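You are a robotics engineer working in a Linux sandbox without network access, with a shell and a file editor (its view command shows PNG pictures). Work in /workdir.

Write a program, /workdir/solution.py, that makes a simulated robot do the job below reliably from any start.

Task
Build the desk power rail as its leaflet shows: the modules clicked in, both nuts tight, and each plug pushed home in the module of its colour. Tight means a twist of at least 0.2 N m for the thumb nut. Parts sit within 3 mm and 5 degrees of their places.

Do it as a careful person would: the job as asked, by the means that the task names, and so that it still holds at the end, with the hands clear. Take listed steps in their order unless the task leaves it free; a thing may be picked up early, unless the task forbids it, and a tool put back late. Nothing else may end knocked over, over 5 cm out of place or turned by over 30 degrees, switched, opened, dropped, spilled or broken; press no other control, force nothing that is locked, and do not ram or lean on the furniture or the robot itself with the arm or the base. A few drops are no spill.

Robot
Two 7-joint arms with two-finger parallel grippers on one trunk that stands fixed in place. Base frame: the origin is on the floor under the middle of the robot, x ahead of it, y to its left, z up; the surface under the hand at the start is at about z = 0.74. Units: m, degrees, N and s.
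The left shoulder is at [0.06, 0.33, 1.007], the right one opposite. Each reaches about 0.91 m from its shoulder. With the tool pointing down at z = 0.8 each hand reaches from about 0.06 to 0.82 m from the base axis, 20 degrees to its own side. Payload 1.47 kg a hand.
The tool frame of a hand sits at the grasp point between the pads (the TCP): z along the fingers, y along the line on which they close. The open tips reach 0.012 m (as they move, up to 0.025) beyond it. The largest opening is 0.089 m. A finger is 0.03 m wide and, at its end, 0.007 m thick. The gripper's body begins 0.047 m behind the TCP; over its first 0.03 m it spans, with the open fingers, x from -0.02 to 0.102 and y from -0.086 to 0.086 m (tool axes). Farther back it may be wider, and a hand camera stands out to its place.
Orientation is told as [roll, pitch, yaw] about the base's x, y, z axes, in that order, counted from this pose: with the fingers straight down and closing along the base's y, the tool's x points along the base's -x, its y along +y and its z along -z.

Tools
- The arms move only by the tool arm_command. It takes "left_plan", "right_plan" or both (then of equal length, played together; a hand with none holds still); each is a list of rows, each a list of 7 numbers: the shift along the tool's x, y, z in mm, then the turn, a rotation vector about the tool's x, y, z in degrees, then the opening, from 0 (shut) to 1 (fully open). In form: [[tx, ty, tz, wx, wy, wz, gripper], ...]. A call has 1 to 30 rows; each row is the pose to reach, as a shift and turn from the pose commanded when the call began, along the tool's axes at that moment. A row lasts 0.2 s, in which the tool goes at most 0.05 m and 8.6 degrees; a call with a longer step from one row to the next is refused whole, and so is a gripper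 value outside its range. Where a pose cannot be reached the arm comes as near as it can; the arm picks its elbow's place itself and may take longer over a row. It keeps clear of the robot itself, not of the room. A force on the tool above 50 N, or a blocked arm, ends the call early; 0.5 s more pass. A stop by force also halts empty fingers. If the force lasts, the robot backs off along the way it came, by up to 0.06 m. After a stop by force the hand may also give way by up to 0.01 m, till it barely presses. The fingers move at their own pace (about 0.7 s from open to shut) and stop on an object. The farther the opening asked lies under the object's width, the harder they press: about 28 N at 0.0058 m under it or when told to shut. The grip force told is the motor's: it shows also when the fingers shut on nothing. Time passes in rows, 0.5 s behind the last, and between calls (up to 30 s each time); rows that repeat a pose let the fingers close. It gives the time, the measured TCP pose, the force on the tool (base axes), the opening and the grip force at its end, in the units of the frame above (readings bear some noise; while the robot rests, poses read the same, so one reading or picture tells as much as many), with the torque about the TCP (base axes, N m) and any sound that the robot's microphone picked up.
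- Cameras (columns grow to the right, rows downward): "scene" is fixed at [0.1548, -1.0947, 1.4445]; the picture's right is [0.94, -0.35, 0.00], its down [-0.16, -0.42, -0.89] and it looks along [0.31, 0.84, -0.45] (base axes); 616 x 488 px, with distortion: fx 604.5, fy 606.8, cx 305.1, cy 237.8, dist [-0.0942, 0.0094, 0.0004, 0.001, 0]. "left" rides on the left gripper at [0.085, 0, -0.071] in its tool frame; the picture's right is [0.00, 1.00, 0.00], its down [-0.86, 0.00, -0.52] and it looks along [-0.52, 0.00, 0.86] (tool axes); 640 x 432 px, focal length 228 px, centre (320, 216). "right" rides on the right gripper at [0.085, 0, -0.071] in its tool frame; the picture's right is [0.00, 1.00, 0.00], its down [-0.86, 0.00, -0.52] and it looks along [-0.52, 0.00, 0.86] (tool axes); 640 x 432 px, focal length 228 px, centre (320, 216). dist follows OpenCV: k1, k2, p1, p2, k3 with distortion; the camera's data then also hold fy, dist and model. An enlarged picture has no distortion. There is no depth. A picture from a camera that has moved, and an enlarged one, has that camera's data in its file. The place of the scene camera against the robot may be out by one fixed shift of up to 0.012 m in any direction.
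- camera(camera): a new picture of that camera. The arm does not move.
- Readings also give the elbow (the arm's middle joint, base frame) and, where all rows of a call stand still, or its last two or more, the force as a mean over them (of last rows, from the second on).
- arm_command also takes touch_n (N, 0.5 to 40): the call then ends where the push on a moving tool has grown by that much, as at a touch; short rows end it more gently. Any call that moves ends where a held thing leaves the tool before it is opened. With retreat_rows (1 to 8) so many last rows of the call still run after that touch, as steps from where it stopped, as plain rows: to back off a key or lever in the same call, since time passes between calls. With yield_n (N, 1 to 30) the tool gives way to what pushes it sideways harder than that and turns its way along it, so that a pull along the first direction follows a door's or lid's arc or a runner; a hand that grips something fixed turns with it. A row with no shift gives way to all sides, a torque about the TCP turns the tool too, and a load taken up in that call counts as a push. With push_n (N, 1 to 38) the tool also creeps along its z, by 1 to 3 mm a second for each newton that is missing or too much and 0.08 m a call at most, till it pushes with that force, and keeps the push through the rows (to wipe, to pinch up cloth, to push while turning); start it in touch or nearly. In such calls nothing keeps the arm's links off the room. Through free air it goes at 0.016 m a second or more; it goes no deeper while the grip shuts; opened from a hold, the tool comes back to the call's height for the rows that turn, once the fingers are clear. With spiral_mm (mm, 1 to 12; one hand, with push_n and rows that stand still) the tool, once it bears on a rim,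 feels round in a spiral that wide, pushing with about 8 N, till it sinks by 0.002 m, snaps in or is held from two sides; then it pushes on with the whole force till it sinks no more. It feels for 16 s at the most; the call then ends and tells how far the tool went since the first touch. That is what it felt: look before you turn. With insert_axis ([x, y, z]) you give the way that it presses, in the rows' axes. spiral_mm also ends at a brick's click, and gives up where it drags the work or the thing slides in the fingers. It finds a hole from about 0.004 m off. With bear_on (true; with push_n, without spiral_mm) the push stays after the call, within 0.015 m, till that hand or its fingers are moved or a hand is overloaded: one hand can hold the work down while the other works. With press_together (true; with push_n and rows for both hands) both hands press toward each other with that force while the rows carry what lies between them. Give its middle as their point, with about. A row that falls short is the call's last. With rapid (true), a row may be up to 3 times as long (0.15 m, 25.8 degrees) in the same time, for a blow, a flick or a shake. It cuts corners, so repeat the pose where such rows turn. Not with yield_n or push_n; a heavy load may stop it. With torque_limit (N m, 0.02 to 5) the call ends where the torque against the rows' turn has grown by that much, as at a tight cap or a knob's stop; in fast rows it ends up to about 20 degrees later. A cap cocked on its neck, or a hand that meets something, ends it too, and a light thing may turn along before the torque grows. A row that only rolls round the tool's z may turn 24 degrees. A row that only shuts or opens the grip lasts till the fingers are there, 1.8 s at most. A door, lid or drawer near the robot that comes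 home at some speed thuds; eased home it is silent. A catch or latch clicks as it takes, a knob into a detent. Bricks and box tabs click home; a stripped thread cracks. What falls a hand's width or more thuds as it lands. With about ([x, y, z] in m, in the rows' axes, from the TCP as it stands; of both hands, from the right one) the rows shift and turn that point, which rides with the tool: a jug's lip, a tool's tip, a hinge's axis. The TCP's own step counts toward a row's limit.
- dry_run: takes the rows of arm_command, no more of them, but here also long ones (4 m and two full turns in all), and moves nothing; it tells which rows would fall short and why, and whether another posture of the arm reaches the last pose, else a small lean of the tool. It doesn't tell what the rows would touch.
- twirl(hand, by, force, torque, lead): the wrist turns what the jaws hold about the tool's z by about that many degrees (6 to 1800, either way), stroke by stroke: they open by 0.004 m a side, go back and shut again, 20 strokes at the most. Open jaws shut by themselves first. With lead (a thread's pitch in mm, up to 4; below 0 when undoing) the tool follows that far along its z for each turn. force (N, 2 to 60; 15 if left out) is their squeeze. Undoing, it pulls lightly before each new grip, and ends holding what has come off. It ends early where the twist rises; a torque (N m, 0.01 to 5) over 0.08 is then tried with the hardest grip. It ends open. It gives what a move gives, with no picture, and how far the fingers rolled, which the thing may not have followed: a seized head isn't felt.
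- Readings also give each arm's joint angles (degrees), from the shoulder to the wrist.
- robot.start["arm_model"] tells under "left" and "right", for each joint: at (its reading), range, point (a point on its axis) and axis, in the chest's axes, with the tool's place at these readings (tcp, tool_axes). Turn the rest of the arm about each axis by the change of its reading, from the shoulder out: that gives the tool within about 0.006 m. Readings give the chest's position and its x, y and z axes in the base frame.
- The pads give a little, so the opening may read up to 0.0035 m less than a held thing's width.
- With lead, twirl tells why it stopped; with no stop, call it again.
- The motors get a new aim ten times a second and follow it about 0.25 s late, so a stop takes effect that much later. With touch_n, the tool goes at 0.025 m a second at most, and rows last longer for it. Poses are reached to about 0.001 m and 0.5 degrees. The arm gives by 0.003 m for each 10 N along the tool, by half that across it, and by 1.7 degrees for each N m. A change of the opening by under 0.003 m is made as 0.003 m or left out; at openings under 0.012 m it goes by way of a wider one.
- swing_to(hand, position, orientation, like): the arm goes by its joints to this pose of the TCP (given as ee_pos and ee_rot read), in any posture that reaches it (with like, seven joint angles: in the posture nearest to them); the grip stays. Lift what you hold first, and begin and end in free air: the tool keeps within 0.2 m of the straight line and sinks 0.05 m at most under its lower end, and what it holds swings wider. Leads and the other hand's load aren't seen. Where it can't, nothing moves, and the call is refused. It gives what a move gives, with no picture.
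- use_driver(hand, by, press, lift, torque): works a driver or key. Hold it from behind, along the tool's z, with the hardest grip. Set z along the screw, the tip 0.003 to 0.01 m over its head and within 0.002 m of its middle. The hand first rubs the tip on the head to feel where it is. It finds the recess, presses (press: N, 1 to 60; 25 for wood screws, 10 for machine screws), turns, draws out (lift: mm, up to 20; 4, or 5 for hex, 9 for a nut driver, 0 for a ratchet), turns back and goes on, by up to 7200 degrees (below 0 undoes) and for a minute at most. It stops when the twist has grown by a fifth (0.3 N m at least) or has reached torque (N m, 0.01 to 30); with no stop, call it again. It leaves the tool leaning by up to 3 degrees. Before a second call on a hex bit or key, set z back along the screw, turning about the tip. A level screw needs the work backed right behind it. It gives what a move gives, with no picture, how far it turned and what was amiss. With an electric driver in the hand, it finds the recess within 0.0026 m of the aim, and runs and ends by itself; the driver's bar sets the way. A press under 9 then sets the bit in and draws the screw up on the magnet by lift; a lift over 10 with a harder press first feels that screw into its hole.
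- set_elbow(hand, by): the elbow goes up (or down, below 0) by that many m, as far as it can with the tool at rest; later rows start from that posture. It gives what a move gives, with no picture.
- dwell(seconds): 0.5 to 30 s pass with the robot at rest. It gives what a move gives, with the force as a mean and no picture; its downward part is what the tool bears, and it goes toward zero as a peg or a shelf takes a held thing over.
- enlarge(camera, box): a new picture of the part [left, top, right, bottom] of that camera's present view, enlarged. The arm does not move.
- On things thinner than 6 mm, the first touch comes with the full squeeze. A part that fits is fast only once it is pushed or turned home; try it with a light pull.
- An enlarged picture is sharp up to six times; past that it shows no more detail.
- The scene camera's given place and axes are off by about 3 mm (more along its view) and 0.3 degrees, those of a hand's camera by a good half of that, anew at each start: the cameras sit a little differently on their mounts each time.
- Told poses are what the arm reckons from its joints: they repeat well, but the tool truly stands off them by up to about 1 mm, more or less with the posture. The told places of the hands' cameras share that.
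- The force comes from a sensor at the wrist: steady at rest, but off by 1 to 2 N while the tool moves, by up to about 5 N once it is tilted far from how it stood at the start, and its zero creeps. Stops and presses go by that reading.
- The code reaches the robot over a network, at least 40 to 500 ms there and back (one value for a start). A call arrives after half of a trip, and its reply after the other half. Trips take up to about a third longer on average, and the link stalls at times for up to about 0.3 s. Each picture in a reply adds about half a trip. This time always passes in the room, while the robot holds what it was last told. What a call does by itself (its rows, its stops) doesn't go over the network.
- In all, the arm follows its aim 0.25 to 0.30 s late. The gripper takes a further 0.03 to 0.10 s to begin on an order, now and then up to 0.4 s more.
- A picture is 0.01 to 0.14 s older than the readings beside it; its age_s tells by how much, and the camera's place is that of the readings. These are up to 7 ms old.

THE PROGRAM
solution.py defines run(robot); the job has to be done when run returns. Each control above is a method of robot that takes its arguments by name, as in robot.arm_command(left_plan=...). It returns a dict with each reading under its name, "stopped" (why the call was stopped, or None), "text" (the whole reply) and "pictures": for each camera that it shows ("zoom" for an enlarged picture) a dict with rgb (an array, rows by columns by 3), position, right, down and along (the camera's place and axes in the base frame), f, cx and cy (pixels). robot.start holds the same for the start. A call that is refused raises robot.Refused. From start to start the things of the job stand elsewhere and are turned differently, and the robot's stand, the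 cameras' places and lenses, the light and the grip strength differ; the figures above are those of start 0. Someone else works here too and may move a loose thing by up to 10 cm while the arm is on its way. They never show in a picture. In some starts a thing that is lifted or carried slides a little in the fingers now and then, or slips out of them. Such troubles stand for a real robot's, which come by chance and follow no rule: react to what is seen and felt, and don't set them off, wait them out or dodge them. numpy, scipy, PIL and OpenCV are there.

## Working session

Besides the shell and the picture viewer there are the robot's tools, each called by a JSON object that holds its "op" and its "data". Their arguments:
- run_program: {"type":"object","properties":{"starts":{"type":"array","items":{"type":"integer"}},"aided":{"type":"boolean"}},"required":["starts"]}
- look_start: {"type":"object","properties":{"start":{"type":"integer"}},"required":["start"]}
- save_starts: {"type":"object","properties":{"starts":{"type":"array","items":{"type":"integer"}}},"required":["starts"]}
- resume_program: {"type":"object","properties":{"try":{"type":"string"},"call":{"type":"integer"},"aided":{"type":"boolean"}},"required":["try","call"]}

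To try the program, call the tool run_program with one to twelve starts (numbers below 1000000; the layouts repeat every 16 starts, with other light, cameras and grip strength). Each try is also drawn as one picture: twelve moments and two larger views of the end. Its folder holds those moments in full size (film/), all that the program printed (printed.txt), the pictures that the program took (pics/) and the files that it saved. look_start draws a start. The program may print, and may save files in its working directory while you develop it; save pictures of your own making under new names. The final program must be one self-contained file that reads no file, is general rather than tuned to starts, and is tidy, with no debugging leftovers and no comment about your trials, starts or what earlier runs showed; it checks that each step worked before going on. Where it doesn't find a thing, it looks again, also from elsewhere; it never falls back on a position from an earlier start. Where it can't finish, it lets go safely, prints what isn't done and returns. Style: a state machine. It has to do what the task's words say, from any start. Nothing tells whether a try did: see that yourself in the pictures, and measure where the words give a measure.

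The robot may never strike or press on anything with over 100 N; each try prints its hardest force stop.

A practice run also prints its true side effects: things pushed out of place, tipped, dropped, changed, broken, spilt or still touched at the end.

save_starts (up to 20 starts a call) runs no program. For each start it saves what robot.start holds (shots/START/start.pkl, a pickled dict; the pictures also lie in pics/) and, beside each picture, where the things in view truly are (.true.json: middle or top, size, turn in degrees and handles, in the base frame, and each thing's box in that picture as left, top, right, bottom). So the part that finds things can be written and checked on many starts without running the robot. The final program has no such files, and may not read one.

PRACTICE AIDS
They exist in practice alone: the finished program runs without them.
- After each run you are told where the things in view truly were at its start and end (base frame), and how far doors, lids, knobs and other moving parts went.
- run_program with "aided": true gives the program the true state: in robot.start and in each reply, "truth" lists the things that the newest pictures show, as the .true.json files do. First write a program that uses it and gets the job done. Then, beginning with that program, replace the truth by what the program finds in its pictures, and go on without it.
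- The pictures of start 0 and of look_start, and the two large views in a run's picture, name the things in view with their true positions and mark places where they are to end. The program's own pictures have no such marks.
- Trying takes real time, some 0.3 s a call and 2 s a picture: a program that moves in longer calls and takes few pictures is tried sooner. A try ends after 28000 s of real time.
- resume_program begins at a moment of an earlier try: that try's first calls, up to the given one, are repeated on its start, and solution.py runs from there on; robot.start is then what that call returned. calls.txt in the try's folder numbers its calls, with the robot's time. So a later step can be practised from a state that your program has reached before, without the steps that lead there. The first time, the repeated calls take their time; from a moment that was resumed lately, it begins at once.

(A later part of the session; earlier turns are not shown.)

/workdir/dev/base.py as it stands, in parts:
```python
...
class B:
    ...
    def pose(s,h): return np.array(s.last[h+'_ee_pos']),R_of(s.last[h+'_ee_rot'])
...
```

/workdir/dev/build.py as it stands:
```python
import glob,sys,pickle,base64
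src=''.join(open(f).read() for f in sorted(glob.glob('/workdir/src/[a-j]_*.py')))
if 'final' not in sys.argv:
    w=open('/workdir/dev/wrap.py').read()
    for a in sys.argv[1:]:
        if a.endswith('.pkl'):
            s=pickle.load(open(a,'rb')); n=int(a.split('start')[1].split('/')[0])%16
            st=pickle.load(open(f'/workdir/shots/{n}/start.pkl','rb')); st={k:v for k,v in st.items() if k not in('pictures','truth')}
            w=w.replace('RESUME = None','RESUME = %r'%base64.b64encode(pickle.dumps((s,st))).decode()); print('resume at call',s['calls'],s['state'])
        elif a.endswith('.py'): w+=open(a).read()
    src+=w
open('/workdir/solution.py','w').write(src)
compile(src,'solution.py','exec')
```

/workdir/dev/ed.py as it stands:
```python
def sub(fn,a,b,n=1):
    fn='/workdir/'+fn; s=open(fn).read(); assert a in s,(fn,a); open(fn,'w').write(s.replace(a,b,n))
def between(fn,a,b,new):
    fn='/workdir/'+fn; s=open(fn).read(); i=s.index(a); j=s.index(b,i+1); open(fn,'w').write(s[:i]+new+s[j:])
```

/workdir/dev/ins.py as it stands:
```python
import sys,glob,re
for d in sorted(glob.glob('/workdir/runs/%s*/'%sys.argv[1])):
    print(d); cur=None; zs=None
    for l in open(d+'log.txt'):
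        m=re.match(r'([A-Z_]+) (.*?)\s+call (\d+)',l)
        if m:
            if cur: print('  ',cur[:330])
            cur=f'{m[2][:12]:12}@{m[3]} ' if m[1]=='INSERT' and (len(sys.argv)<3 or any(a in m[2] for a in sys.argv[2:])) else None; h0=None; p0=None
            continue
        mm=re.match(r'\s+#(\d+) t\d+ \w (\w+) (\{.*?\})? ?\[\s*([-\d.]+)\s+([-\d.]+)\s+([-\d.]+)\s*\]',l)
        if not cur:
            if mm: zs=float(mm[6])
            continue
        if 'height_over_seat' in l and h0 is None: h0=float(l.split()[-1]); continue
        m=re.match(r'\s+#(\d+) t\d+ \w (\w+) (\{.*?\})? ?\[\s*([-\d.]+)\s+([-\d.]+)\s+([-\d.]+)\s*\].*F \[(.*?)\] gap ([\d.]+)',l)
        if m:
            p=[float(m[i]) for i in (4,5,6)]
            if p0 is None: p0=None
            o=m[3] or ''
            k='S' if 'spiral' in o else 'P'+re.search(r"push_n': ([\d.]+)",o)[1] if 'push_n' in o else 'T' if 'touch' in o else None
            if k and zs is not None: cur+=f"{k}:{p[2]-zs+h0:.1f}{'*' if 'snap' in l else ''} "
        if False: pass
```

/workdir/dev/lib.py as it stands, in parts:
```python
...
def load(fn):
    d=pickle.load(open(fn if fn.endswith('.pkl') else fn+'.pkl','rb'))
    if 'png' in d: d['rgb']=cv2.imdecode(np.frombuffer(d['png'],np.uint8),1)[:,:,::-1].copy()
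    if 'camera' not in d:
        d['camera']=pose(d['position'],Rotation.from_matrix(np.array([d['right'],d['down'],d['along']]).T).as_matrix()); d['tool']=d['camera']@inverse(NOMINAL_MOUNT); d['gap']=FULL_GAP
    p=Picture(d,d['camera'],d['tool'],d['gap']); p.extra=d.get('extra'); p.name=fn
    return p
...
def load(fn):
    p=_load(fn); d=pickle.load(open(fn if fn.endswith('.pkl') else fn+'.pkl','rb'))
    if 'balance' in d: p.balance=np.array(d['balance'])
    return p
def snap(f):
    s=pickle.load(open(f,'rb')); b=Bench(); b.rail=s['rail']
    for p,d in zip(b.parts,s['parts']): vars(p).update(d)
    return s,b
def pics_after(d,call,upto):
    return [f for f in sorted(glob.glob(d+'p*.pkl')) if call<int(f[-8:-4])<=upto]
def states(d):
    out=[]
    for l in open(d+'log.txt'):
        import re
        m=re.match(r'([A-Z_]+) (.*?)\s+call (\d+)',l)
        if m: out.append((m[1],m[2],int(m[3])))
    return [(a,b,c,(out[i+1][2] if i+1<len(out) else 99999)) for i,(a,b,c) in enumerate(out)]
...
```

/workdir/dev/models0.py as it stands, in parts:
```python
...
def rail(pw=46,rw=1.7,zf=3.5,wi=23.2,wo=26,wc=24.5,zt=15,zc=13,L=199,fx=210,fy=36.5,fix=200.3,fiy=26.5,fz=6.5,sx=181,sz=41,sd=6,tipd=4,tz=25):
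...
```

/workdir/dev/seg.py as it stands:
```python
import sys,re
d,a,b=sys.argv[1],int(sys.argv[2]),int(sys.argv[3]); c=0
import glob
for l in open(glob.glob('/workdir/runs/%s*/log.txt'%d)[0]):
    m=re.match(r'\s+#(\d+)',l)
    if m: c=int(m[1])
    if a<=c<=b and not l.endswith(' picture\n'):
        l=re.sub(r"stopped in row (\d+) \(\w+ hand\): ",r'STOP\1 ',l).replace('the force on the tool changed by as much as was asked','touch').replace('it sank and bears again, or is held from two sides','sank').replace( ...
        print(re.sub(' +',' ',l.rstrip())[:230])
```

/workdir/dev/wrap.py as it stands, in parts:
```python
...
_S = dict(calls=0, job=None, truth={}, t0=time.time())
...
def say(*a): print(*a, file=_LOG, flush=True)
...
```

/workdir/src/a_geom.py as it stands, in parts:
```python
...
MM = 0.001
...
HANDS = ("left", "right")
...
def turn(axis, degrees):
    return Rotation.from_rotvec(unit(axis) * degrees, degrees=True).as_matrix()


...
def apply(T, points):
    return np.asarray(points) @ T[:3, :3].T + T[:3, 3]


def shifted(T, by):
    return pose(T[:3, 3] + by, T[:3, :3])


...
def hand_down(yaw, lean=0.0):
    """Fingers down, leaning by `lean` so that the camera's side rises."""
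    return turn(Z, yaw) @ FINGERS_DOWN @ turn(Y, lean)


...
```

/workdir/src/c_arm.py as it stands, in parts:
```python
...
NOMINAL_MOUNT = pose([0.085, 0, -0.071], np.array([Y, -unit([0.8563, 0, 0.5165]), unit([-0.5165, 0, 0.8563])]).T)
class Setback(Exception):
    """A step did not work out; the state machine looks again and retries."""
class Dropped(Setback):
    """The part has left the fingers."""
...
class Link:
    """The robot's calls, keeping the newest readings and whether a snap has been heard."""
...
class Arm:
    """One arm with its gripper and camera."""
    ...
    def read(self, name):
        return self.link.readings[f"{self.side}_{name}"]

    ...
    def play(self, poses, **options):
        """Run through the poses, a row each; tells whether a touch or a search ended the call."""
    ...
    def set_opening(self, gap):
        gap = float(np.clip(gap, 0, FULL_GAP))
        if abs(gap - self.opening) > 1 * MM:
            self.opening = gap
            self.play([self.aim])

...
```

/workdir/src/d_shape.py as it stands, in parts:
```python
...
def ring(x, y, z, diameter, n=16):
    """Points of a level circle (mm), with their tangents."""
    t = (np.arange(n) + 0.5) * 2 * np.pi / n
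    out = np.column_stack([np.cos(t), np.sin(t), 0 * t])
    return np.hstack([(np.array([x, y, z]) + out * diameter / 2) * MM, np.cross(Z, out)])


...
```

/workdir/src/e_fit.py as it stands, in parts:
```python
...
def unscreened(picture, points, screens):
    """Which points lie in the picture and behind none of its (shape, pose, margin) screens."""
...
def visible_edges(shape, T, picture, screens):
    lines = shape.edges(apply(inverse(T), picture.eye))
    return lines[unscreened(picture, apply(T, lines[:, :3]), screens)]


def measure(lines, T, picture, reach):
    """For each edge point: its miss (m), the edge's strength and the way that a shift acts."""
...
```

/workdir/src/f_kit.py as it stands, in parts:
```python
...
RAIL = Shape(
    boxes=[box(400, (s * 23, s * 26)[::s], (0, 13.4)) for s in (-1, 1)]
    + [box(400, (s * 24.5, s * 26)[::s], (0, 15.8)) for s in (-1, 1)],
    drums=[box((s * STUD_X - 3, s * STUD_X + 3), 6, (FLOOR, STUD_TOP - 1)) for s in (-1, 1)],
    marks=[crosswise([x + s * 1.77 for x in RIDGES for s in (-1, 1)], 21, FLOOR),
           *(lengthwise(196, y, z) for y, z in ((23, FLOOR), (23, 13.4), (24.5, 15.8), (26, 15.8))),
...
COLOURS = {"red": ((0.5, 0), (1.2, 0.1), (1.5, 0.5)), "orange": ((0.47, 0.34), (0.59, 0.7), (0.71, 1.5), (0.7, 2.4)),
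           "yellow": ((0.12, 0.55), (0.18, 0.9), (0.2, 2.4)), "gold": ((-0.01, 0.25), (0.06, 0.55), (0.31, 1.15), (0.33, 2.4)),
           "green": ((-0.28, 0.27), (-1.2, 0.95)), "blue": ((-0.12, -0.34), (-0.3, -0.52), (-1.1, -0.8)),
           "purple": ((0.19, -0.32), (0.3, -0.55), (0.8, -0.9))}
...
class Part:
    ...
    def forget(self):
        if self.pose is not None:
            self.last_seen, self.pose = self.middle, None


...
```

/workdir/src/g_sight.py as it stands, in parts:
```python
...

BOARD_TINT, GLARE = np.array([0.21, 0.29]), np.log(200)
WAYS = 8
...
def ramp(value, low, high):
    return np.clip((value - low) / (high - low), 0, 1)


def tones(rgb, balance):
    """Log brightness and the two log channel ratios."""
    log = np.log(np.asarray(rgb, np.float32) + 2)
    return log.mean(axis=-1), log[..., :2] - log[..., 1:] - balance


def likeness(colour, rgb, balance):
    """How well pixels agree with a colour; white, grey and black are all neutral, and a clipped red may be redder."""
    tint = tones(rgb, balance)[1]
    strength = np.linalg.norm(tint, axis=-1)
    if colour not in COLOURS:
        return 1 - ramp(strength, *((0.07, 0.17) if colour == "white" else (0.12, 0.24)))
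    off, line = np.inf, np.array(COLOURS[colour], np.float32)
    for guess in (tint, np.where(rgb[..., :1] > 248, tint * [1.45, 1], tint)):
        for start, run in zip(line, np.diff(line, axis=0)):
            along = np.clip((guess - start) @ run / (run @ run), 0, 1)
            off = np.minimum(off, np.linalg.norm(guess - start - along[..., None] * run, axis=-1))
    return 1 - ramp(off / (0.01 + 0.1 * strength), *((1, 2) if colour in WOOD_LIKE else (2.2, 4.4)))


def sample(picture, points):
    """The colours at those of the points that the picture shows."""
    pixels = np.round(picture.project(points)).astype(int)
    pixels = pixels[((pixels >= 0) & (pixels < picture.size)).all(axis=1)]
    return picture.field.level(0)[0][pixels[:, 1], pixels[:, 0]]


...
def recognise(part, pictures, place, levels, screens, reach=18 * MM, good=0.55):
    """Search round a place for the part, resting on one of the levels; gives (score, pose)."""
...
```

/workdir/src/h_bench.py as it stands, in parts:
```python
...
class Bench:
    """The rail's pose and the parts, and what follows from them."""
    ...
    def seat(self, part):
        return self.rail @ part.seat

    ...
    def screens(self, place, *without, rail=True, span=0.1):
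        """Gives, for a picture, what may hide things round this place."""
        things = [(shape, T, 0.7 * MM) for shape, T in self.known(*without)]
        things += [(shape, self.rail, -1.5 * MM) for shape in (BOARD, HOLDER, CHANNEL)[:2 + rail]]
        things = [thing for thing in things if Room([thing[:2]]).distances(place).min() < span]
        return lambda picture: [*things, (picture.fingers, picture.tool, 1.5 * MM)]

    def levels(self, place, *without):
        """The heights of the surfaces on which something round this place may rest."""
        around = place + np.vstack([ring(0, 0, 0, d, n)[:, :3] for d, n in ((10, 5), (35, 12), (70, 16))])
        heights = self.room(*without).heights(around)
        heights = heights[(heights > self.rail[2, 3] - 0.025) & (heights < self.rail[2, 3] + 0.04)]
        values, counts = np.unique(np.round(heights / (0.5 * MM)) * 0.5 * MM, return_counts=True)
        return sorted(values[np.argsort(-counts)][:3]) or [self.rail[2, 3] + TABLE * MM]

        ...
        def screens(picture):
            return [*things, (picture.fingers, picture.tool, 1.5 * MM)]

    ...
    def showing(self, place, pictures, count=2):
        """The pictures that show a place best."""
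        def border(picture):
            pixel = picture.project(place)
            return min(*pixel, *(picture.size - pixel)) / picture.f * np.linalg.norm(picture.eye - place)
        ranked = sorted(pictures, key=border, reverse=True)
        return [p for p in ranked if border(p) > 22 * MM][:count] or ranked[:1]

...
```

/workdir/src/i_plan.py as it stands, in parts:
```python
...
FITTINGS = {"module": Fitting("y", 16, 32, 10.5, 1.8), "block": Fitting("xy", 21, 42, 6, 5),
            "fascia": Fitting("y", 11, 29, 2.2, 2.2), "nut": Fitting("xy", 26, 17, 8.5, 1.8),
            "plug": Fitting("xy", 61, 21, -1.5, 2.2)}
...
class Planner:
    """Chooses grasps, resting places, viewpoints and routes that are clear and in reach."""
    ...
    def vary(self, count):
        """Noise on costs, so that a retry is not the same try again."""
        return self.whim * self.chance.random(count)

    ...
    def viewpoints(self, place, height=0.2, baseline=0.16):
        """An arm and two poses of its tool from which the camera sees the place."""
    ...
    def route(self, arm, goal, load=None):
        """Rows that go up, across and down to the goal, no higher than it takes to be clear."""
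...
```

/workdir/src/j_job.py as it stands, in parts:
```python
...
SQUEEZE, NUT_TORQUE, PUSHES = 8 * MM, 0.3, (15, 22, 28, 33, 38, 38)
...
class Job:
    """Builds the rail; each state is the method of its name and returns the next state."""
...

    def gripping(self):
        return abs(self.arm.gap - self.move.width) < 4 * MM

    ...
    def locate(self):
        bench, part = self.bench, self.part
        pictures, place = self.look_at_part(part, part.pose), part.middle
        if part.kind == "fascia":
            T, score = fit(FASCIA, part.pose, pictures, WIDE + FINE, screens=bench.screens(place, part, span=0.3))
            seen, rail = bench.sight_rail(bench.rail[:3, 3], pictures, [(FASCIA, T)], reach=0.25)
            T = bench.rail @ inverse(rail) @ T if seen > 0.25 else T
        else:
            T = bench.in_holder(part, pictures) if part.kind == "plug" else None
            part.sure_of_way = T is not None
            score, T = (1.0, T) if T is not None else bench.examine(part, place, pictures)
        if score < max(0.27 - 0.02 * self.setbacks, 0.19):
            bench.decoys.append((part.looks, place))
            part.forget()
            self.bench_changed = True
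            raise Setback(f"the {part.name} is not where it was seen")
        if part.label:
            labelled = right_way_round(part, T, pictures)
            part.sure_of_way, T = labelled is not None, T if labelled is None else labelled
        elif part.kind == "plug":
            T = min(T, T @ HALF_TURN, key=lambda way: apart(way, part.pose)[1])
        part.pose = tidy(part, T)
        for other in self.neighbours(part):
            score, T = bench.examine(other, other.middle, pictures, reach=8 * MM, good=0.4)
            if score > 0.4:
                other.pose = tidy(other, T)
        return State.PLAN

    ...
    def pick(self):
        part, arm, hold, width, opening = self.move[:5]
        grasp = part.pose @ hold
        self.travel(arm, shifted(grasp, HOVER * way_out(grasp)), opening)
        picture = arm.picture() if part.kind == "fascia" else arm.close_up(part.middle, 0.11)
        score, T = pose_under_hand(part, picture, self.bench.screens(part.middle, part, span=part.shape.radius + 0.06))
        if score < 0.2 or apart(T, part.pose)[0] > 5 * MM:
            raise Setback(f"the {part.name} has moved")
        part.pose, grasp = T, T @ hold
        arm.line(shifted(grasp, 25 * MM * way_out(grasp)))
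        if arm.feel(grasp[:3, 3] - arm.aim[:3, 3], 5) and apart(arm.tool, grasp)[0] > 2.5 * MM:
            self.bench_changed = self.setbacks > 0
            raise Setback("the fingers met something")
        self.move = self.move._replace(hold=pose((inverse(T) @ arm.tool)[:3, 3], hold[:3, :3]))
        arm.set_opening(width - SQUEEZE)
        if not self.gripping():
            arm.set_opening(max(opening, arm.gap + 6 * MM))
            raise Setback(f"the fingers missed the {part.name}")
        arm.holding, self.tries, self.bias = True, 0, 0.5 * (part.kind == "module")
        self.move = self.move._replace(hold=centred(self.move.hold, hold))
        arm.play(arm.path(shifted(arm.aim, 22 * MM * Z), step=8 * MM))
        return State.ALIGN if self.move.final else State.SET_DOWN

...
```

```bash
cd /workdir; sed -n 136,263p src/i_plan.py; cat dev/x_short.py
```

```text
    @staticmethod
    def set_downs(part, width, poses):
        """For each face that these grasps can bring down: the hand's leans and their costs."""
        closing = poses[0, :3, 1]
        across = Z if abs(closing[2]) < 0.5 else X
        hand = np.vstack([corners(b) for b in hand_boxes(width)])
        for up in (turn(closing, spin) @ across for spin in (0, 90, 180, 270)):
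            rise = abs(up[2]) if part.kind == "block" else up[2]
            if part.kind == "plug" and abs(rise) > 0.5 or part.kind == "fascia" and rise < 0.5:
                continue
            wanted = np.degrees(np.arctan2(poses[:, :3, 0] @ up, -poses[:, :3, 2] @ up))
            for slant in (0, 0.5 * DROP_ANGLE, DROP_ANGLE):
                leans = wanted - slant * np.sign(wanted)
                tool_up = np.column_stack([np.sin(np.radians(leans)), 0 * leans, -np.cos(np.radians(leans))])
                part_up = np.einsum("njk,nk->nj", poses[:, :3, :3], tool_up)
                gaps = (tool_up @ hand.T).min(axis=1) + (poses[:, :3, 3] * part_up).sum(axis=1) \
                    - (part_up @ part.shape.hull.T).min(axis=1)
                costs = 10 * (1 - rise) + 0.5 * abs(up[1]) + 0.012 * np.abs(leans) + 0.025 * slant + tightness(gaps)
                yield leans, np.where((leans > LEAN_RANGE[0]) & (leans < LEAN_RANGE[1]), costs, np.inf)

    def resting_place(self, part, arm, hold, width, lean, start):
        """A free pose on the table for the part in this hold, where an arm that reaches its seat can take it."""
        bench, seat = self.bench, self.bench.seat(part)
        room, level = bench.room(part), bench.rail[2, 3] + TABLE * MM
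        spots = apply(bench.rail, np.array(list(itertools.product(range(-300, 301, 50), (-145, -205), [TABLE]))) * MM)
        others = Room(bench.known(part) + [(BOARD, bench.rail)])
        spots = spots[others.distances(spots).min(axis=1) > 55 * MM + (part.shape.radius if part.kind == "fascia" else 0) / 8]
        above = np.array([pose(p + 0.03 * Z, hand_down(180)) for p in (seat[:3, 3] + 0.03 * Z, *spots)])
        strains = np.array([self.strain(other, above) for other in self.arms])
        onward = (strains[:, :1] + strains[:, 1:]).min(axis=0) + 2 * np.linalg.norm(spots - seat[:3, 3], axis=1)
        goals = np.array([part.shape.resting(hand_down(yaw, lean) @ hold[:3, :3].T, spot, level)
                          for spot in spots for yaw in range(0, 360, 30)]).reshape(-1, 4, 4)
        tools = goals @ hold
        costs = np.repeat(onward, 12) + 2 * np.linalg.norm(tools[:, :3, 3] - start[:3, 3], axis=1) + self.vary(len(tools))
        costs += 0.1 * (1 - tools[:, :3, 1] @ start[:3, 1]) + np.where(others.clearance(part.shape.solids, goals) > 12 * MM, 0, np.inf)
        costs += 3 * tightness(others.clearance(hand_boxes(width, width + 12 * MM), tools) / 3)
        costs += np.where(room.clearance(HAND_BOXES, tools) > 4 * MM, 0, np.inf)
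        keep = np.isfinite(costs)
        if keep.any():
            costs = costs[keep] + 1.5 * self.strain(arm, tools[keep])
            if np.isfinite(costs.min()):
                return goals[keep][costs.argmin()]

    def transfer(self, part, grasps, margin):
        """The best move that sets a part down on the table, as nearly upright as can be, or None."""
        options = []
        for _, width, poses, costs in grasps:
            for leans, extra in self.set_downs(part, width, poses):
                options += [(costs[i] + extra[i], poses[i], width, leans[i])
                            for i in best_of_each_turn(poses, costs + extra) if np.isfinite(extra[i])]
        if not options:
            return None
        costs, poses, widths, leans = map(np.array, zip(*sorted(options, key=first)[:600]))
        totals = np.array([costs + self.strain(arm, part.pose @ poses) + 0.3 * (arm.sign * part.pose[1, 3] < 0) for arm in self.arms])
        for a, i in list(zip(*np.unravel_index(np.argsort(totals, axis=None), totals.shape)))[:8]:
            if np.isfinite(totals[a, i]):
                goal = self.resting_place(part, self.arms[a], poses[i], widths[i], leans[i], part.pose @ poses[i])
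                if goal is not None:
                    return Move(part, self.arms[a], poses[i], widths[i], widths[i] + margin, goal, False)

    def next_move(self, part, may_seat=True):
        """A move that brings the part to its seat or nearer to being seated, or None."""
        for margin in (14 * MM, 7 * MM):
            grasps = list(self.grasps(part, margin))
            move = may_seat and self.direct(part, grasps, margin) or self.transfer(part, grasps, margin)
            if move:
                return move

    def put_away(self, move):
        """A place on the table for a part that is already in the hand, or None."""
        part, start = move.part, move.arm.tool
        ways = [(costs[0], leans[0]) for leans, costs in self.set_downs(part, move.width, move.hold[None])]
        for cost, lean in sorted(ways)[:3]:
            goal = self.resting_place(part, move.arm, move.hold, move.width, lean if np.isfinite(cost) else 0, start)
            if goal is not None:
                return move._replace(goal=goal, final=False)

    def viewpoints(self, place, height=0.2, baseline=0.16):
        """An arm and two poses of its tool from which the camera sees the place."""
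        options = []
        jitter = 0.08 * (self.vary(3) - self.whim / 2)
        for yaw, lean, back in itertools.product((180, 135, -135, 90, -90), (15, 30, 45), (0, 0.05, 0.1, 0.15)):
            R = hand_down(yaw, lean)
            eyes = place + jitter + np.array([[-back, side * baseline / 2, height] for side in (-1, 1)])
            local = (place - eyes) @ R @ NOMINAL_MOUNT[:3, :3]
            if (np.abs(local[:, :2] / local[:, 2:] - [0, -0.3]) < [0.8, 0.36]).all():
                options.append((abs(yaw % 360 - 180) / 90 + lean / 45 + 8 * back, [pose(eye - R @ NOMINAL_MOUNT[:3, 3], R) for eye in eyes]))
        costs, pairs = map(np.array, zip(*options))
        tools = pairs.reshape(-1, 4, 4)
        blocked = np.where(self.bench.room().clearance(hand_boxes(FULL_GAP), tools) > 14 * MM, 0, np.inf)
        totals = np.array([costs + (self.strain(arm, tools, 0) + blocked).reshape(-1, 2).sum(axis=1)
                           + 0.3 * (arm.sign * place[1] < 0) for arm in self.arms])
        a, i = np.unravel_index(totals.argmin(), totals.shape)
        if not np.isfinite(totals[a, i]):
            raise Setback("no view of the place is in reach")
        return self.arms[a], sorted(pairs[i], key=lambda T: apart(T, self.arms[a].aim)[0])

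    def upright(self, tips, gap, yaws, present):
        """An arm, the present one if it can, and a pose of its tool with the finger tips straight down at a place."""
        tools = np.array([pose(tips + tip_depth(gap) * Z, hand_down(heading(self.bench.rail) + yaw)) for yaw in yaws])
        costs = tightness(self.bench.room().clearance(hand_boxes(gap), raised(tools, 3 * MM), 5 * MM))
        costs += [apart(T, present.aim)[1] / 500 for T in tools]
        totals = np.array([costs + self.strain(arm, tools) + 0.5 * (arm is not present) for arm in self.arms])
        a, i = np.unravel_index(totals.argmin(), totals.shape)
        if not np.isfinite(totals[a, i]):
            raise Setback("there is no room for the fingers")
        return self.arms[a], tools[i]

    def route(self, arm, goal, load=None):
        """Rows that go up, across and down to the goal, no higher than it takes to be clear."""
        room = self.bench.room(*([load.part] if load else [])) if self.bench.rail is not None else None
        start, step, best = arm.aim, 25 * MM if load else ROW_SHIFT, (-np.inf, None)
        for lift in np.array([0, 12, 25, 40, 60, 85, 120, 160]) * MM:
            top = min(start[2, 3], goal[2, 3]) + lift
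            up, over = (shifted(T, max(top - T[2, 3], 0) * Z) for T in (start, goal))
            for wind in (0, -1, 1):
                across = np.array([up, *arm.path(over, up, 15 * MM, wind)])
                if room and (room.clearance(hand_boxes(*sorted([arm.gap, arm.opening])), across).min() < 12 * MM or
                             load and room.clearance(load.part.shape.solids, across @ inverse(load.hold)).min() < 12 * MM):
                    continue
                rows = [T for a, b, w in ((start, up, 0), (up, over, wind), (over, goal, 0))
                        if w or apart(a, b)[0] > 0.5 * MM or apart(a, b)[1] > 0.3 for T in arm.path(b, a, step, w)] or [goal]
                slack = arm.follows(rows)
                best = max(best, (slack, rows), key=first)
                if slack > 4:
                    return rows
        if best[0] > -20:
            return best[1]

_r0 = _restore
def _restore(job, s):
    st = _r0(job, s)
    if job.seat is None and job.move is not None: job.seat = job.move.goal
    _S['limit'] = s['calls'] + 125
    return st
_ch = Job.choose
def _choose(self):
    if _S['calls'] > _S.get('limit', 1e9): return State.FINISH
    return _ch(self)
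Job.choose = _choose
```

```bash
cd /workdir; python3 - <<'E'
exec(open('/workdir/dev/ed.py').read())
sub('src/i_plan.py','(15, 30, 45), (0, 0.05, 0.1, 0.15))','(0, 15, 30, 45), (-0.08, -0.04, 0, 0.05, 0.1, 0.15))')
sub('src/i_plan.py','''                options.append((abs(yaw % 360 - 180) / 90 + lean / 45 + 8 * back, [pose(eye - R @ NOMINAL_MOUNT[:3, 3], R) for eye in eyes]))''',
'''                cost = abs(yaw % 360 - 180) / 90 + abs(lean - 15) / 45 + 8 * abs(back)
                options.append((cost, [pose(eye - R @ NOMINAL_MOUNT[:3, 3], R) for eye in eyes]))''')
E
cat > dev/t52.py <<'E'
# map of places that have a viewpoint
exec(open('/workdir/dev/lib.py').read())
class R: start=pickle.load(open('/workdir/shots/14/start.pkl','rb'))
link=Link(R); arms=[Arm(link,s) for s in HANDS]; b=Bench(); b.rail=pose([0.53,0.015,0.758],turn(Z,-90)); P=Planner(b,arms)
for x in np.arange(0.27,0.9,0.06)[int(sys.argv[1])::2]:
    o=''; t0=time.time()
    b.rail[0,3]=0.53 if x<0.7 else 0.63
    for y in np.arange(-0.63,0.7,0.09):
        try: a,t=P.viewpoints(np.array([x,y,0.755])); o+=a.side[0]
        except Setback: o+='.'
    print('%.2f'%x,o,'%.1f'%((time.time()-t0)/len(o)))
E
export OMP_NUM_THREADS=1 OPENBLAS_NUM_THREADS=1; (python3 dev/t52.py 0 & python3 dev/t52.py 1; wait) | sort
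```

```text
0.27 rr...rrrll...ll 0.0
0.33 rrrrrrrrlllllll 0.0
0.39 rrrrrrrrlllllll 0.0
0.45 ..rrrrrrlllllll 0.0
0.51 ..rrrrrrlllllll 0.0
0.57 ..rrrrrrlllllll 0.0
0.63 ..rrrrrrlllllll 0.0
0.69 ..rrrrrrlllllll 0.0
0.75 ...rrrrrlllllll 0.0
0.81 ...rrrrrlllllll 0.0
0.87 ...rrrrrlllllll 0.0
```

```bash
cd /workdir; python3 - <<'E'
exec(open('/workdir/dev/ed.py').read())
between('src/i_plan.py','    def viewpoints','        costs, pairs = map','''    def viewpoints(self, place, baseline=0.16):
        """An arm and two poses of its tool from which the camera sees the place."""
        options = []
        jitter = 0.08 * (self.vary(3) - self.whim / 2)
        for yaw, lean, back, height in itertools.product((180, 135, -135, 90, -90), (0, 15, 30, 45),
                                                         (-0.08, -0.04, 0, 0.05, 0.1, 0.15), (0.2, 0.27)):
            R = hand_down(yaw, lean)
            eyes = place + jitter + np.array([[-back, side * baseline / 2, height] for side in (-1, 1)])
            local = (place - eyes) @ R @ NOMINAL_MOUNT[:3, :3]
            if (np.abs(local[:, :2] / local[:, 2:] - [0, -0.3]) < [0.8, 0.36]).all():
                cost = abs(yaw % 360 - 180) / 90 + abs(lean - 15) / 45 + 8 * abs(back) + 30 * height
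                options.append((cost, [pose(eye - R @ NOMINAL_MOUNT[:3, 3], R) for eye in eyes]))
''')
between('src/g_sight.py','def likeness','    off, line = np.inf','''def likeness(colour, rgb, balance):
    """How well pixels agree with a colour; white, grey and black are all neutral, and a clipped channel may be brighter."""
    if colour not in COLOURS:
        cast = np.exp([balance.sum(), balance[1], 0], dtype=np.float32)
        rgb = np.where(rgb > CLIPPED, (rgb / cast).max(axis=-1, keepdims=True) * cast, rgb)
        strength = np.linalg.norm(tones(rgb, balance)[1], axis=-1)
        return 1 - ramp(strength, *((0.07, 0.17) if colour == "white" else (0.12, 0.24)))
    tint = tones(rgb, balance)[1]
    strength = np.linalg.norm(tint, axis=-1)
''')
sub('src/g_sight.py','rgb[..., :1] > 248','rgb[..., :1] > CLIPPED')
sub('src/g_sight.py','BOARD_TINT, GLARE = np.array([0.21, 0.29]), np.log(200)','BOARD_TINT, GLARE, CLIPPED = np.array([0.21, 0.29]), np.log(200), 246')
E
export OMP_NUM_THREADS=1 OPENBLAS_NUM_THREADS=1; (python3 dev/t52.py 0 & python3 dev/t52.py 1; wait) | sort; python3 dev/t49.py '015' 4/7; python3 - <<'E'
exec(open('/workdir/dev/lib.py').read())
p=load('/workdir/runs/015_start60/p0025'); p.balance=np.array([.27,.21])
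for c in ([.54,.275,.786],[.578,.361,.786]):
    s=sample(p,np.array(c)+ring(0,0,0,26,8)[:,:3]); print(s.round()[:3],likeness('white',s,p.balance).round(2))
E
```

```text
0.27 rrrrrrrrlllllll 0.1
0.33 rrrrrrrrlllllll 0.1
0.39 rrrrrrrrlllllll 0.1
0.45 rrrrrrrrlllllll 0.1
0.51 rrrrrrrrlllllll 0.1
0.57 rrrrrrrrlllllll 0.1
0.63 rrrrrrrrlllllll 0.1
0.69 rrrrrrrrlllllll 0.1
0.75 rrrrrrrrlllllll 0.1
0.81 rrrrrrrrlllllll 0.1
0.87 rrrrrrrrlllllll 0.1
015_start60 29s []
[[255. 216. 172.]
 [254. 217. 173.]
 [254. 222. 179.]] [1. 1. 1. 1. 1. 1. 1. 1.]
[[254. 205. 162.]
 [254. 207. 163.]
 [253. 208. 164.]] [1. 1. 1. 1. 1. 1. 1. 1.]
```

```bash
cd /workdir; python3 - <<'E'
exec(open('/workdir/dev/ed.py').read())
between('src/h_bench.py','    def examine','    def find_missing','''    def see_through(self, part, T, pictures):
        """How plainly the rail's lines show where a part in this pose would hide them (0 to 1)."""
        strengths = [0.0] * 10
        for picture in pictures:
            lines = visible_edges(RAIL, self.rail, picture, self.screens(T[:3, 3], part, rail=False))
            lines = lines[~unscreened(picture, apply(self.rail, lines[:, :3]), lambda _: [(part.shape, T, -3 * MM)])]
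            if len(lines):
                strengths += list(measure(lines, self.rail, picture, 1.5 * MM)[1])
        return float(np.mean(strengths))

    def examine(self, part, place, pictures, **options):
        """Search for a part round a place, not taking the rail's own lines for it; gives (score, pose)."""
        pictures = self.showing(place, pictures)
        score, T = recognise(part, pictures, place, self.levels(place, part), self.screens(place, part), **options)
        return score * (1 - ramp(self.see_through(part, T, pictures), 0.45, 0.6)), T

''')
E
cat > dev/t53.py <<'E'
exec(open('/workdir/dev/lib.py').read())
d='/workdir/runs/015_start60/'
for st,name,a,e in states(d):
    if st=='LOCATE' and 'white' in name or st=='SURVEY':
        f=glob.glob(d+'s%04d_*.pkl'%e)
        s,b=snap(sorted(f)[0]); pics=[load(f) for f in pics_after(d,a,e)]
        print('phantom',st,a,[round(b.see_through(p,p.pose,b.showing(p.middle,pics)),2) for p in b.parts[1:3] if p.pose is not None])
for d in sorted(glob.glob('/workdir/runs/015_*/')):
    o=[]
    for st,name,a,e in states(d):
        if st=='VERIFY' and ('module' in name or 'block' in name):
            s,b=snap(d+'s%04d_VERIFY.pkl'%a); pics=[load(f) for f in pics_after(d,a,e)]; p=b.parts[s['part']]
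            o.append(round(b.see_through(p,b.seat(p),pics),2))
    print(o)
E
python3 dev/t53.py
```

```text
phantom SURVEY 21 [0.86]
phantom SURVEY 52 [0.87, 0.73]
phantom LOCATE 103 [0.76, 0.87]
phantom LOCATE 114 [0.77, 0.88]
phantom LOCATE 129 [0.76, 0.87]
phantom LOCATE 141 [0.85, 0.9]
phantom LOCATE 153 [0.65, 0.86]
phantom LOCATE 168 [0.85, 0.91]
phantom LOCATE 180 [0.86, 0.89]
phantom LOCATE 192 [0.76, 0.87]
phantom LOCATE 204 [0.85, 0.87]
phantom LOCATE 213 [0.83, 0.89]
[0.38, 0.06, 0.05, 0.07, 0.1, 0.36, 0.26, 0.23, 0.13, 0.34, 0.35, 0.13]
[0.3, 0.03, 0.05, 0.1, 0.07, 0.37, 0.26, 0.22, 0.17, 0.38, 0.18, 0.2]
[0.29, 0.05, 0.1, 0.06, 0.13, 0.39, 0.23, 0.29, 0.23, 0.16, 0.27, 0.4, 0.33, 0.23]
[0.33, 0.05, 0.07, 0.03, 0.08, 0.37, 0.25, 0.26, 0.13, 0.37, 0.18, 0.25]
[0.42]
[0.15, 0.05, 0.07, 0.09, 0.12, 0.3, 0.25, 0.22, 0.15, 0.15, 0.32, 0.25, 0.19]
[0.42, 0.05, 0.07, 0.06, 0.12, 0.37, 0.27, 0.26, 0.16, 0.3, 0.21, 0.21]
```

```bash
cd /workdir; sed -i 's/self.see_through(part, T, pictures), 0.45, 0.6/self.see_through(part, T, pictures), 0.5, 0.75/' src/h_bench.py; python3 dev/seg.py 015_start58 586 610 | cut -c1-170 | sed 's/J \[[^]]*\]//' | grep -v "gap 88.[78]"; python3 dev/ins.py 015 module | grep -v "P22:[-0-9.]*\*\|P28:[-0-9.]*\*\|P15:[-0-9.]*\*" | cut -c1-200; python3 dev/t32.py 015 press | cut -c1-200
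```

```text
 #586 t1194 l arm9 [516.6 255.9 891.1] [0.1,14.9,-179.8] F [0.6,-0.8,0.5] gap 88.5 
 #588 t1198 l arm12 [ 360.5 420.4 1000.1] [0.3,0.0,179.8] F [0.2,-0.5,0.2] gap 88.5 
 #589 t1201 r arm12 [ 516.9 -224.7 891.2] [0.0,14.7,179.9] F [0.3,0.1,0.6] gap 88.5 
 #591 t1204 r arm9 [516.4 -64.9 891. ] [0.0,14.7,179.9] F [0.4,0.0,0.5] gap 88.5 
 sight_rail 0.58 off [-0.1 -0.2 0.1] r[0. 0. 0.2]
 offset_from_seat [-1.2 -0.6 -0.4] r[-0.1 -0.1 -0. ]
CHOOSE fascia call 592 t1204 real 1472
LOCATE first thumb nut call 592 t1204 real 1472
 #593 t1210 r arm12 [ 744.2 -183.1 874.7] [0.2,15.1,-179.9] F [0.5,0.1,0.3] gap 88.5 
 #595 t1213 r arm9 [ 744.9 -342.8 875.1] [0.2,15.1,-179.9] F [0.4,0.1,0.5] gap 88.5 
 examine first thumb nut 0.69 [ 808.5 -261.2 765.5] tilt 0
 located [ 808.5 -261.2 765.5] tilt 0 head -0 False
PLAN first thumb nut call 596 t1213 real 1478
 move first thumb nut right transfer w25 lean 15>15 goal [435.3 65.6 740. ] r[-0. -0. 0.]
PICK first thumb nut call 596 t1213 real 1485
 #597 t1223 r arm8 [ 802.7 -261.6 834.6] [0.2,15.1,-179.9] F [0.2,0.0,0.6] gap 38.9 
 pose_under_hand 0.65 moved [ 0.1 -0.2 0.1]
 #599 t1225 r arm4 [ 802.9 -261.2 814.9] [0.2,15.2,-179.9] F [0.4,0.3,0.7] gap 38.9 
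 #600 t1227 r arm6 {T: 5} [ 803. -261.6 789.9] [0.2,15.2,-179.9] F [0.5,0.2,0.9] gap 38.9 
 #601 t1228 r arm1 [ 802.9 -261.2 790.2] [0.0,15.1,179.8] F [0.6,0.2,0.4] gap 16.8 
 #602 t1229 r arm1 [ 802.9 -261.2 790.2] [0.0,15.1,179.8] F [0.6,0.2,0.6] gap 38.9 
 !!SETBACK PICK first thumb nut the fingers missed the first thumb nut
RECOVER first thumb nut call 602 t1229 real 1494
 #603 t1231 r arm6 [ 803.4 -261.5 835. ] [0.0,15.1,179.8] F [0.2,0.1,0.4] gap 38.9 
CHOOSE first thumb nut call 603 t1231 real 1495
LOCATE first thumb nut call 603 t1231 real 1495
 #604 t1234 r arm8 [ 744.8 -182.1 875.1] [0.0,15.1,179.8] F [0.3,0.1,0.5] gap 38.9 
 #605 t1235 r arm1 [ 744.7 -182. 874.7] [0.0,15.1,179.8] F [0.4,0.3,0.5] gap 88.5 
 #607 t1238 r arm9 [ 745.3 -341.7 875. ] [0.0,15.0,179.8] F [0.2,0.6,0.5] gap 88.5 
 examine first thumb nut 0.00 [ 812.4 -259.9 764.8] tilt 5
 !!SETBACK LOCATE first thumb nut the first thumb nut is not where it was seen
RECOVER first thumb nut call 608 t1238 real 1500
 #609 t1241 r arm6 [ 745.2 -341.1 919.7] [0.0,15.1,179.8] F [0.3,0.2,0.5] gap 88.5 
SURVEY first thumb nut call 609 t1241 real 1501
 #610 t1245 r arm18 [ 555.7 -14.4 1008.5] [-0.2,14.9,90.2] F [-0.1,0.5,0.2] gap 88.5 
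/workdir/runs/015_start55/
   red socket m@204 T:6.2 P6:8.2 P15:5.3 P22:4.0 P28:3.7 P33:-0.4* P2:-0.3 
   audio module@483 T:4.1 P6:2.2 P15:2.0 P22:0.9 P2:0.9 P6:1.0 P15:0.8 P22:0.8 P2:0.7* 
   video module@516 T:8.7 P6:8.4 P15:5.3 P22:3.8 P28:3.4 P33:-0.8* P2:-0.7 
/workdir/runs/015_start56/
   second white@141 T:8.1 P6:8.0 P15:5.6 P22:3.7 P28:3.5 P33:-1.1* P2:-0.2 
   phone module@325 T:8.2 P6:7.9 P15:5.1 P22:3.6 P28:3.2 P33:-1.5* P2:-1.1 
   network modu@382 T:8.3 P6:8.0 P15:4.9 P22:3.6 P28:3.1 P33:-1.6* P2:-1.0 
   video module@462 T:9.7 P6:8.2 P15:5.1 P22:3.5 P28:3.3 P33:-1.1* P2:-0.8 
/workdir/runs/015_start58/
   network modu@363 T:8.8 P6:8.0 P15:5.2 P22:4.0 P28:1.0 P2:1.0 P6:0.9 P15:0.8 P22:0.5 P2:0.8 
/workdir/runs/015_start59/
   audio module@474 T:2.3 P6:0.9* P15:0.8 P22:0.5 P2:0.4 
   video module@529 T:5.7 P6:5.7 P15:5.5 P22:3.8 P28:3.5 P33:-0.5* P2:-0.3 
/workdir/runs/015_start60/
   switch modul@89 T:9.2 P6:8.5 P15:5.8 P22:4.2 P28:3.9 P33:-0.6* P2:-0.3 
/workdir/runs/015_start62/
   second white@130 T:8.5 P6:8.0 P15:5.4 P22:3.9 P28:3.4 P33:-1.8* P2:-1.6 
   blank module@237 T:5.1 P6:5.5 P15:3.7 P22:0.8 P2:0.8 P6:0.8 P15:0.7 P22:0.6 P2:0.5* 
   usb module  @287 T:27.1 P8:26.6 P2:17.5 
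   usb module  @296 T:0.3* P6:0.2 P15:0.1 P22:-0.2 P2:-0.1 
   audio module@431 T:7.9 P6:7.7 P15:5.0 P22:3.0 P28:1.9 P2:2.3 P6:2.3 P15:2.2 P22:2.0 P2:2.2 
   video module@523 T:6.1 P6:5.0 P15:4.9 P22:3.8 P28:3.3 P33:-2.6* P2:-2.6 
/workdir/runs/015_start63/
   network modu@386 T:8.3 P6:7.5 P15:5.0 P22:3.6 P28:3.3 P33:-2.2* P2:-2.0 
   video module@458 T:8.7 P6:8.5 P15:5.0 P22:3.7 P28:3.3 P33:-2.4* P2:-2.1 
start55 PRESS video stick 948 ['offset_from_seat [-0.2 -0.   3.8] r[ 0.9 -0.6  0.3]'] ['offset_from_seat [-0.4 -0.2  0.1] r[1.3 0.6 0.2]']
     -(528.4 -34.3 872.9) 4(528.7 -34.5 859.5) 6(528.6 -34. 859.5) 6(528.3 -34.5 859.5) 15(528. -34. 859.4) 22(527.6 -34.2 859.3) 28(527.2 -35.4 855.1)* 2(527.6 -35.6 855.3) -(527.3 -35.6 899.1)
start58 PRESS network module 380 ['offset_from_seat [-1.4 -0.4  0.3] r[-0.7  4.4  0.1]'] ['offset_from_seat [0.  0.3 0.1] r[ 1.2  0.6 -0.4]']
     -(580.7 -89.1 829.8) 4(580.4 -88.8 820.2) 6(580.6 -88.1 820.2) 6(580.5 -90.6 820.4) 15(580.4 -89.1 820.3) 22(580.1 -88.5 819.7) 28(579.6 -88.4 819.4) 33(579.8 -88.3 815.4)* 2(580.3 -87.9 815.6) -
start58 PRESS video module 489 ['offset_from_seat [-0.2 -0.1  1. ] r[ 0.2  6.1 -0.1]'] ['offset_from_seat [-0.   0.1 -0.1] r[ 0.4  0.3 -0.2]']
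     -(580.6 -136.5 830.8) 4(580.4 -136. 816.9) 6(580.3 -135.8 816.7) 6(580.3 -135.8 816.7) 15(579.9 -135.1 816.7) 22(580.1 -134.8 815.8) 2(580.4 -134.6 815.9) -(580.1 -134.7 859.2)
start59 PRESS video stick 876 ['offset_from_seat [ 0.2 -0.2  2.7] r[ 0.2 -2.1  0.1]'] ['offset_from_seat [-0.4 -0.  -0.2] r[ 0.  -2.2 -0.1]']
     -(529.5 -84.2 872.7) 4(529. -84.4 856.) 6(528.8 -84.1 855.7) 6(528.6 -84.4 855.7) 15(528.7 -84.3 855.7) 22(528.6 -84. 855.5) 2(529.2 -84.5 856.) -(529.1 -84.5 900.3)
start62 usb module 287 before ['0.69 off [ 0.3 0.5 -0.5] '] after ['0.66 off [ 0.2 0.6 -0. ] ']
     5(530.3 -50.9 826.8) 8(530.3 -51.9 826.3) 2(530.4 -52.1 817.2) -(530.8 -51.8 847.3)
     5(530.3 -51.6 800.7)* 6(530.3 -51.6 800.6) 15(530.2 -51.6 800.5) 22(530. -51.6 800.2) 2(530.3 -51.2 800.3) -(530.5 -51.2 799.5) -(530.2 -51.8 844.4)
start62 PRESS audio module 448 ['offset_from_seat [-0.2  0.1  4.1] r[0.2 3.7 0.1]'] ['offset_from_seat [-0.3  0.4  0.3] r[0.7 0.1 0.1]']
     -(530.3 -112.6 833.4) 4(529.7 -112.2 819.3) 6(529.9 -112. 819.1) 6(529.9 -112.2 819.1) 15(529.8 -112.2 819.1) 22(529.5 -112.4 818.9) 28(529.2 -112.2 818.7) 33(529.3 -112.2 814.9)* 2(529.8 -112.2 
```

```bash
cd /workdir; python3 - <<'E'
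exec(open('/workdir/dev/ed.py').read())
sub('src/j_job.py','''    def gripping(self):''','''    def lost(self, part, reason):
        """A setback after which the part is sought anew, with less trust in the place where it seemed to be."""
        self.bench.decoys.append((part.looks, part.middle))
        self.bench_changed = True
        part.forget()
        return Setback(reason)

    def gripping(self):''')
sub('src/j_job.py','''            bench.decoys.append((part.looks, place))
            part.forget()
            self.bench_changed = True
            raise Setback(f"the {part.name} is not where it was seen")''','''            raise self.lost(part, f"the {part.name} is not where it was seen")''')
sub('src/j_job.py','''            raise Setback(f"the fingers missed the {part.name}")''','''            raise self.lost(part, f"the fingers missed the {part.name}")''')
E
cat > dev/x_drop.py <<'E'

# practice of the recovery: let chosen parts fall once on their way
_al = Job.align
def _align(self):
    if 'drops' not in _S:
        _S['rng'] = rng = np.random.default_rng(int(abs(self.link.robot.start['left_ee_pos'][1]) * 1e4))
        _S['drops'] = set(rng.choice(['red charger', 'usb stick', 'network tester', 'video stick'], 2, replace=False)) | ({'fascia'} if rng.random() < 0.55 else set())
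        say('  drops', _S['drops'])
    if self.part.name in _S['drops']:
        _S['drops'].discard(self.part.name); arm = self.arm
        rows = self.planner.route(arm, shifted(self.move.goal @ self.move.hold, (FITTINGS[self.part.kind].entry + 16) * MM * Z), self.move)
        arm.play(rows[:1 + int(_S['rng'].random() * len(rows))])
        arm.holding = False; arm.set_opening(self.move.width + 10 * MM); arm.play([arm.aim] * 2); arm.set_opening(self.move.width - SQUEEZE); arm.holding = True
        say('  !!SETBACK ALIGN', self.part.name, 'INJECTED DROP')
        raise Dropped('injected')
    return _al(self)
Job.align = _align
E
grep -n "last_seen\|forget" src/*.py | cut -c1-170
```

```text
src/f_kit.py:73:        self.pose = self.last_seen = None
src/f_kit.py:80:    def forget(self):
src/f_kit.py:82:            self.last_seen, self.pose = self.middle, None
src/h_bench.py:154:        place, spots = part.last_seen, []
src/h_bench.py:192:            if part.last_seen is not None:
src/j_job.py:105:        part.forget()
src/j_job.py:248:                part.forget()
src/j_job.py:271:            part.pose, twin.pose, part.last_seen, twin.last_seen = twin.pose, part.pose, twin.last_seen, part.last_seen
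src/j_job.py:441:            part.forget()
src/j_job.py:452:                part.forget()
```

```bash
cd /workdir; python3 dev/build.py dev/x_drop.py; cp -r src /tmp/src_016
```

```text
(no output)
```

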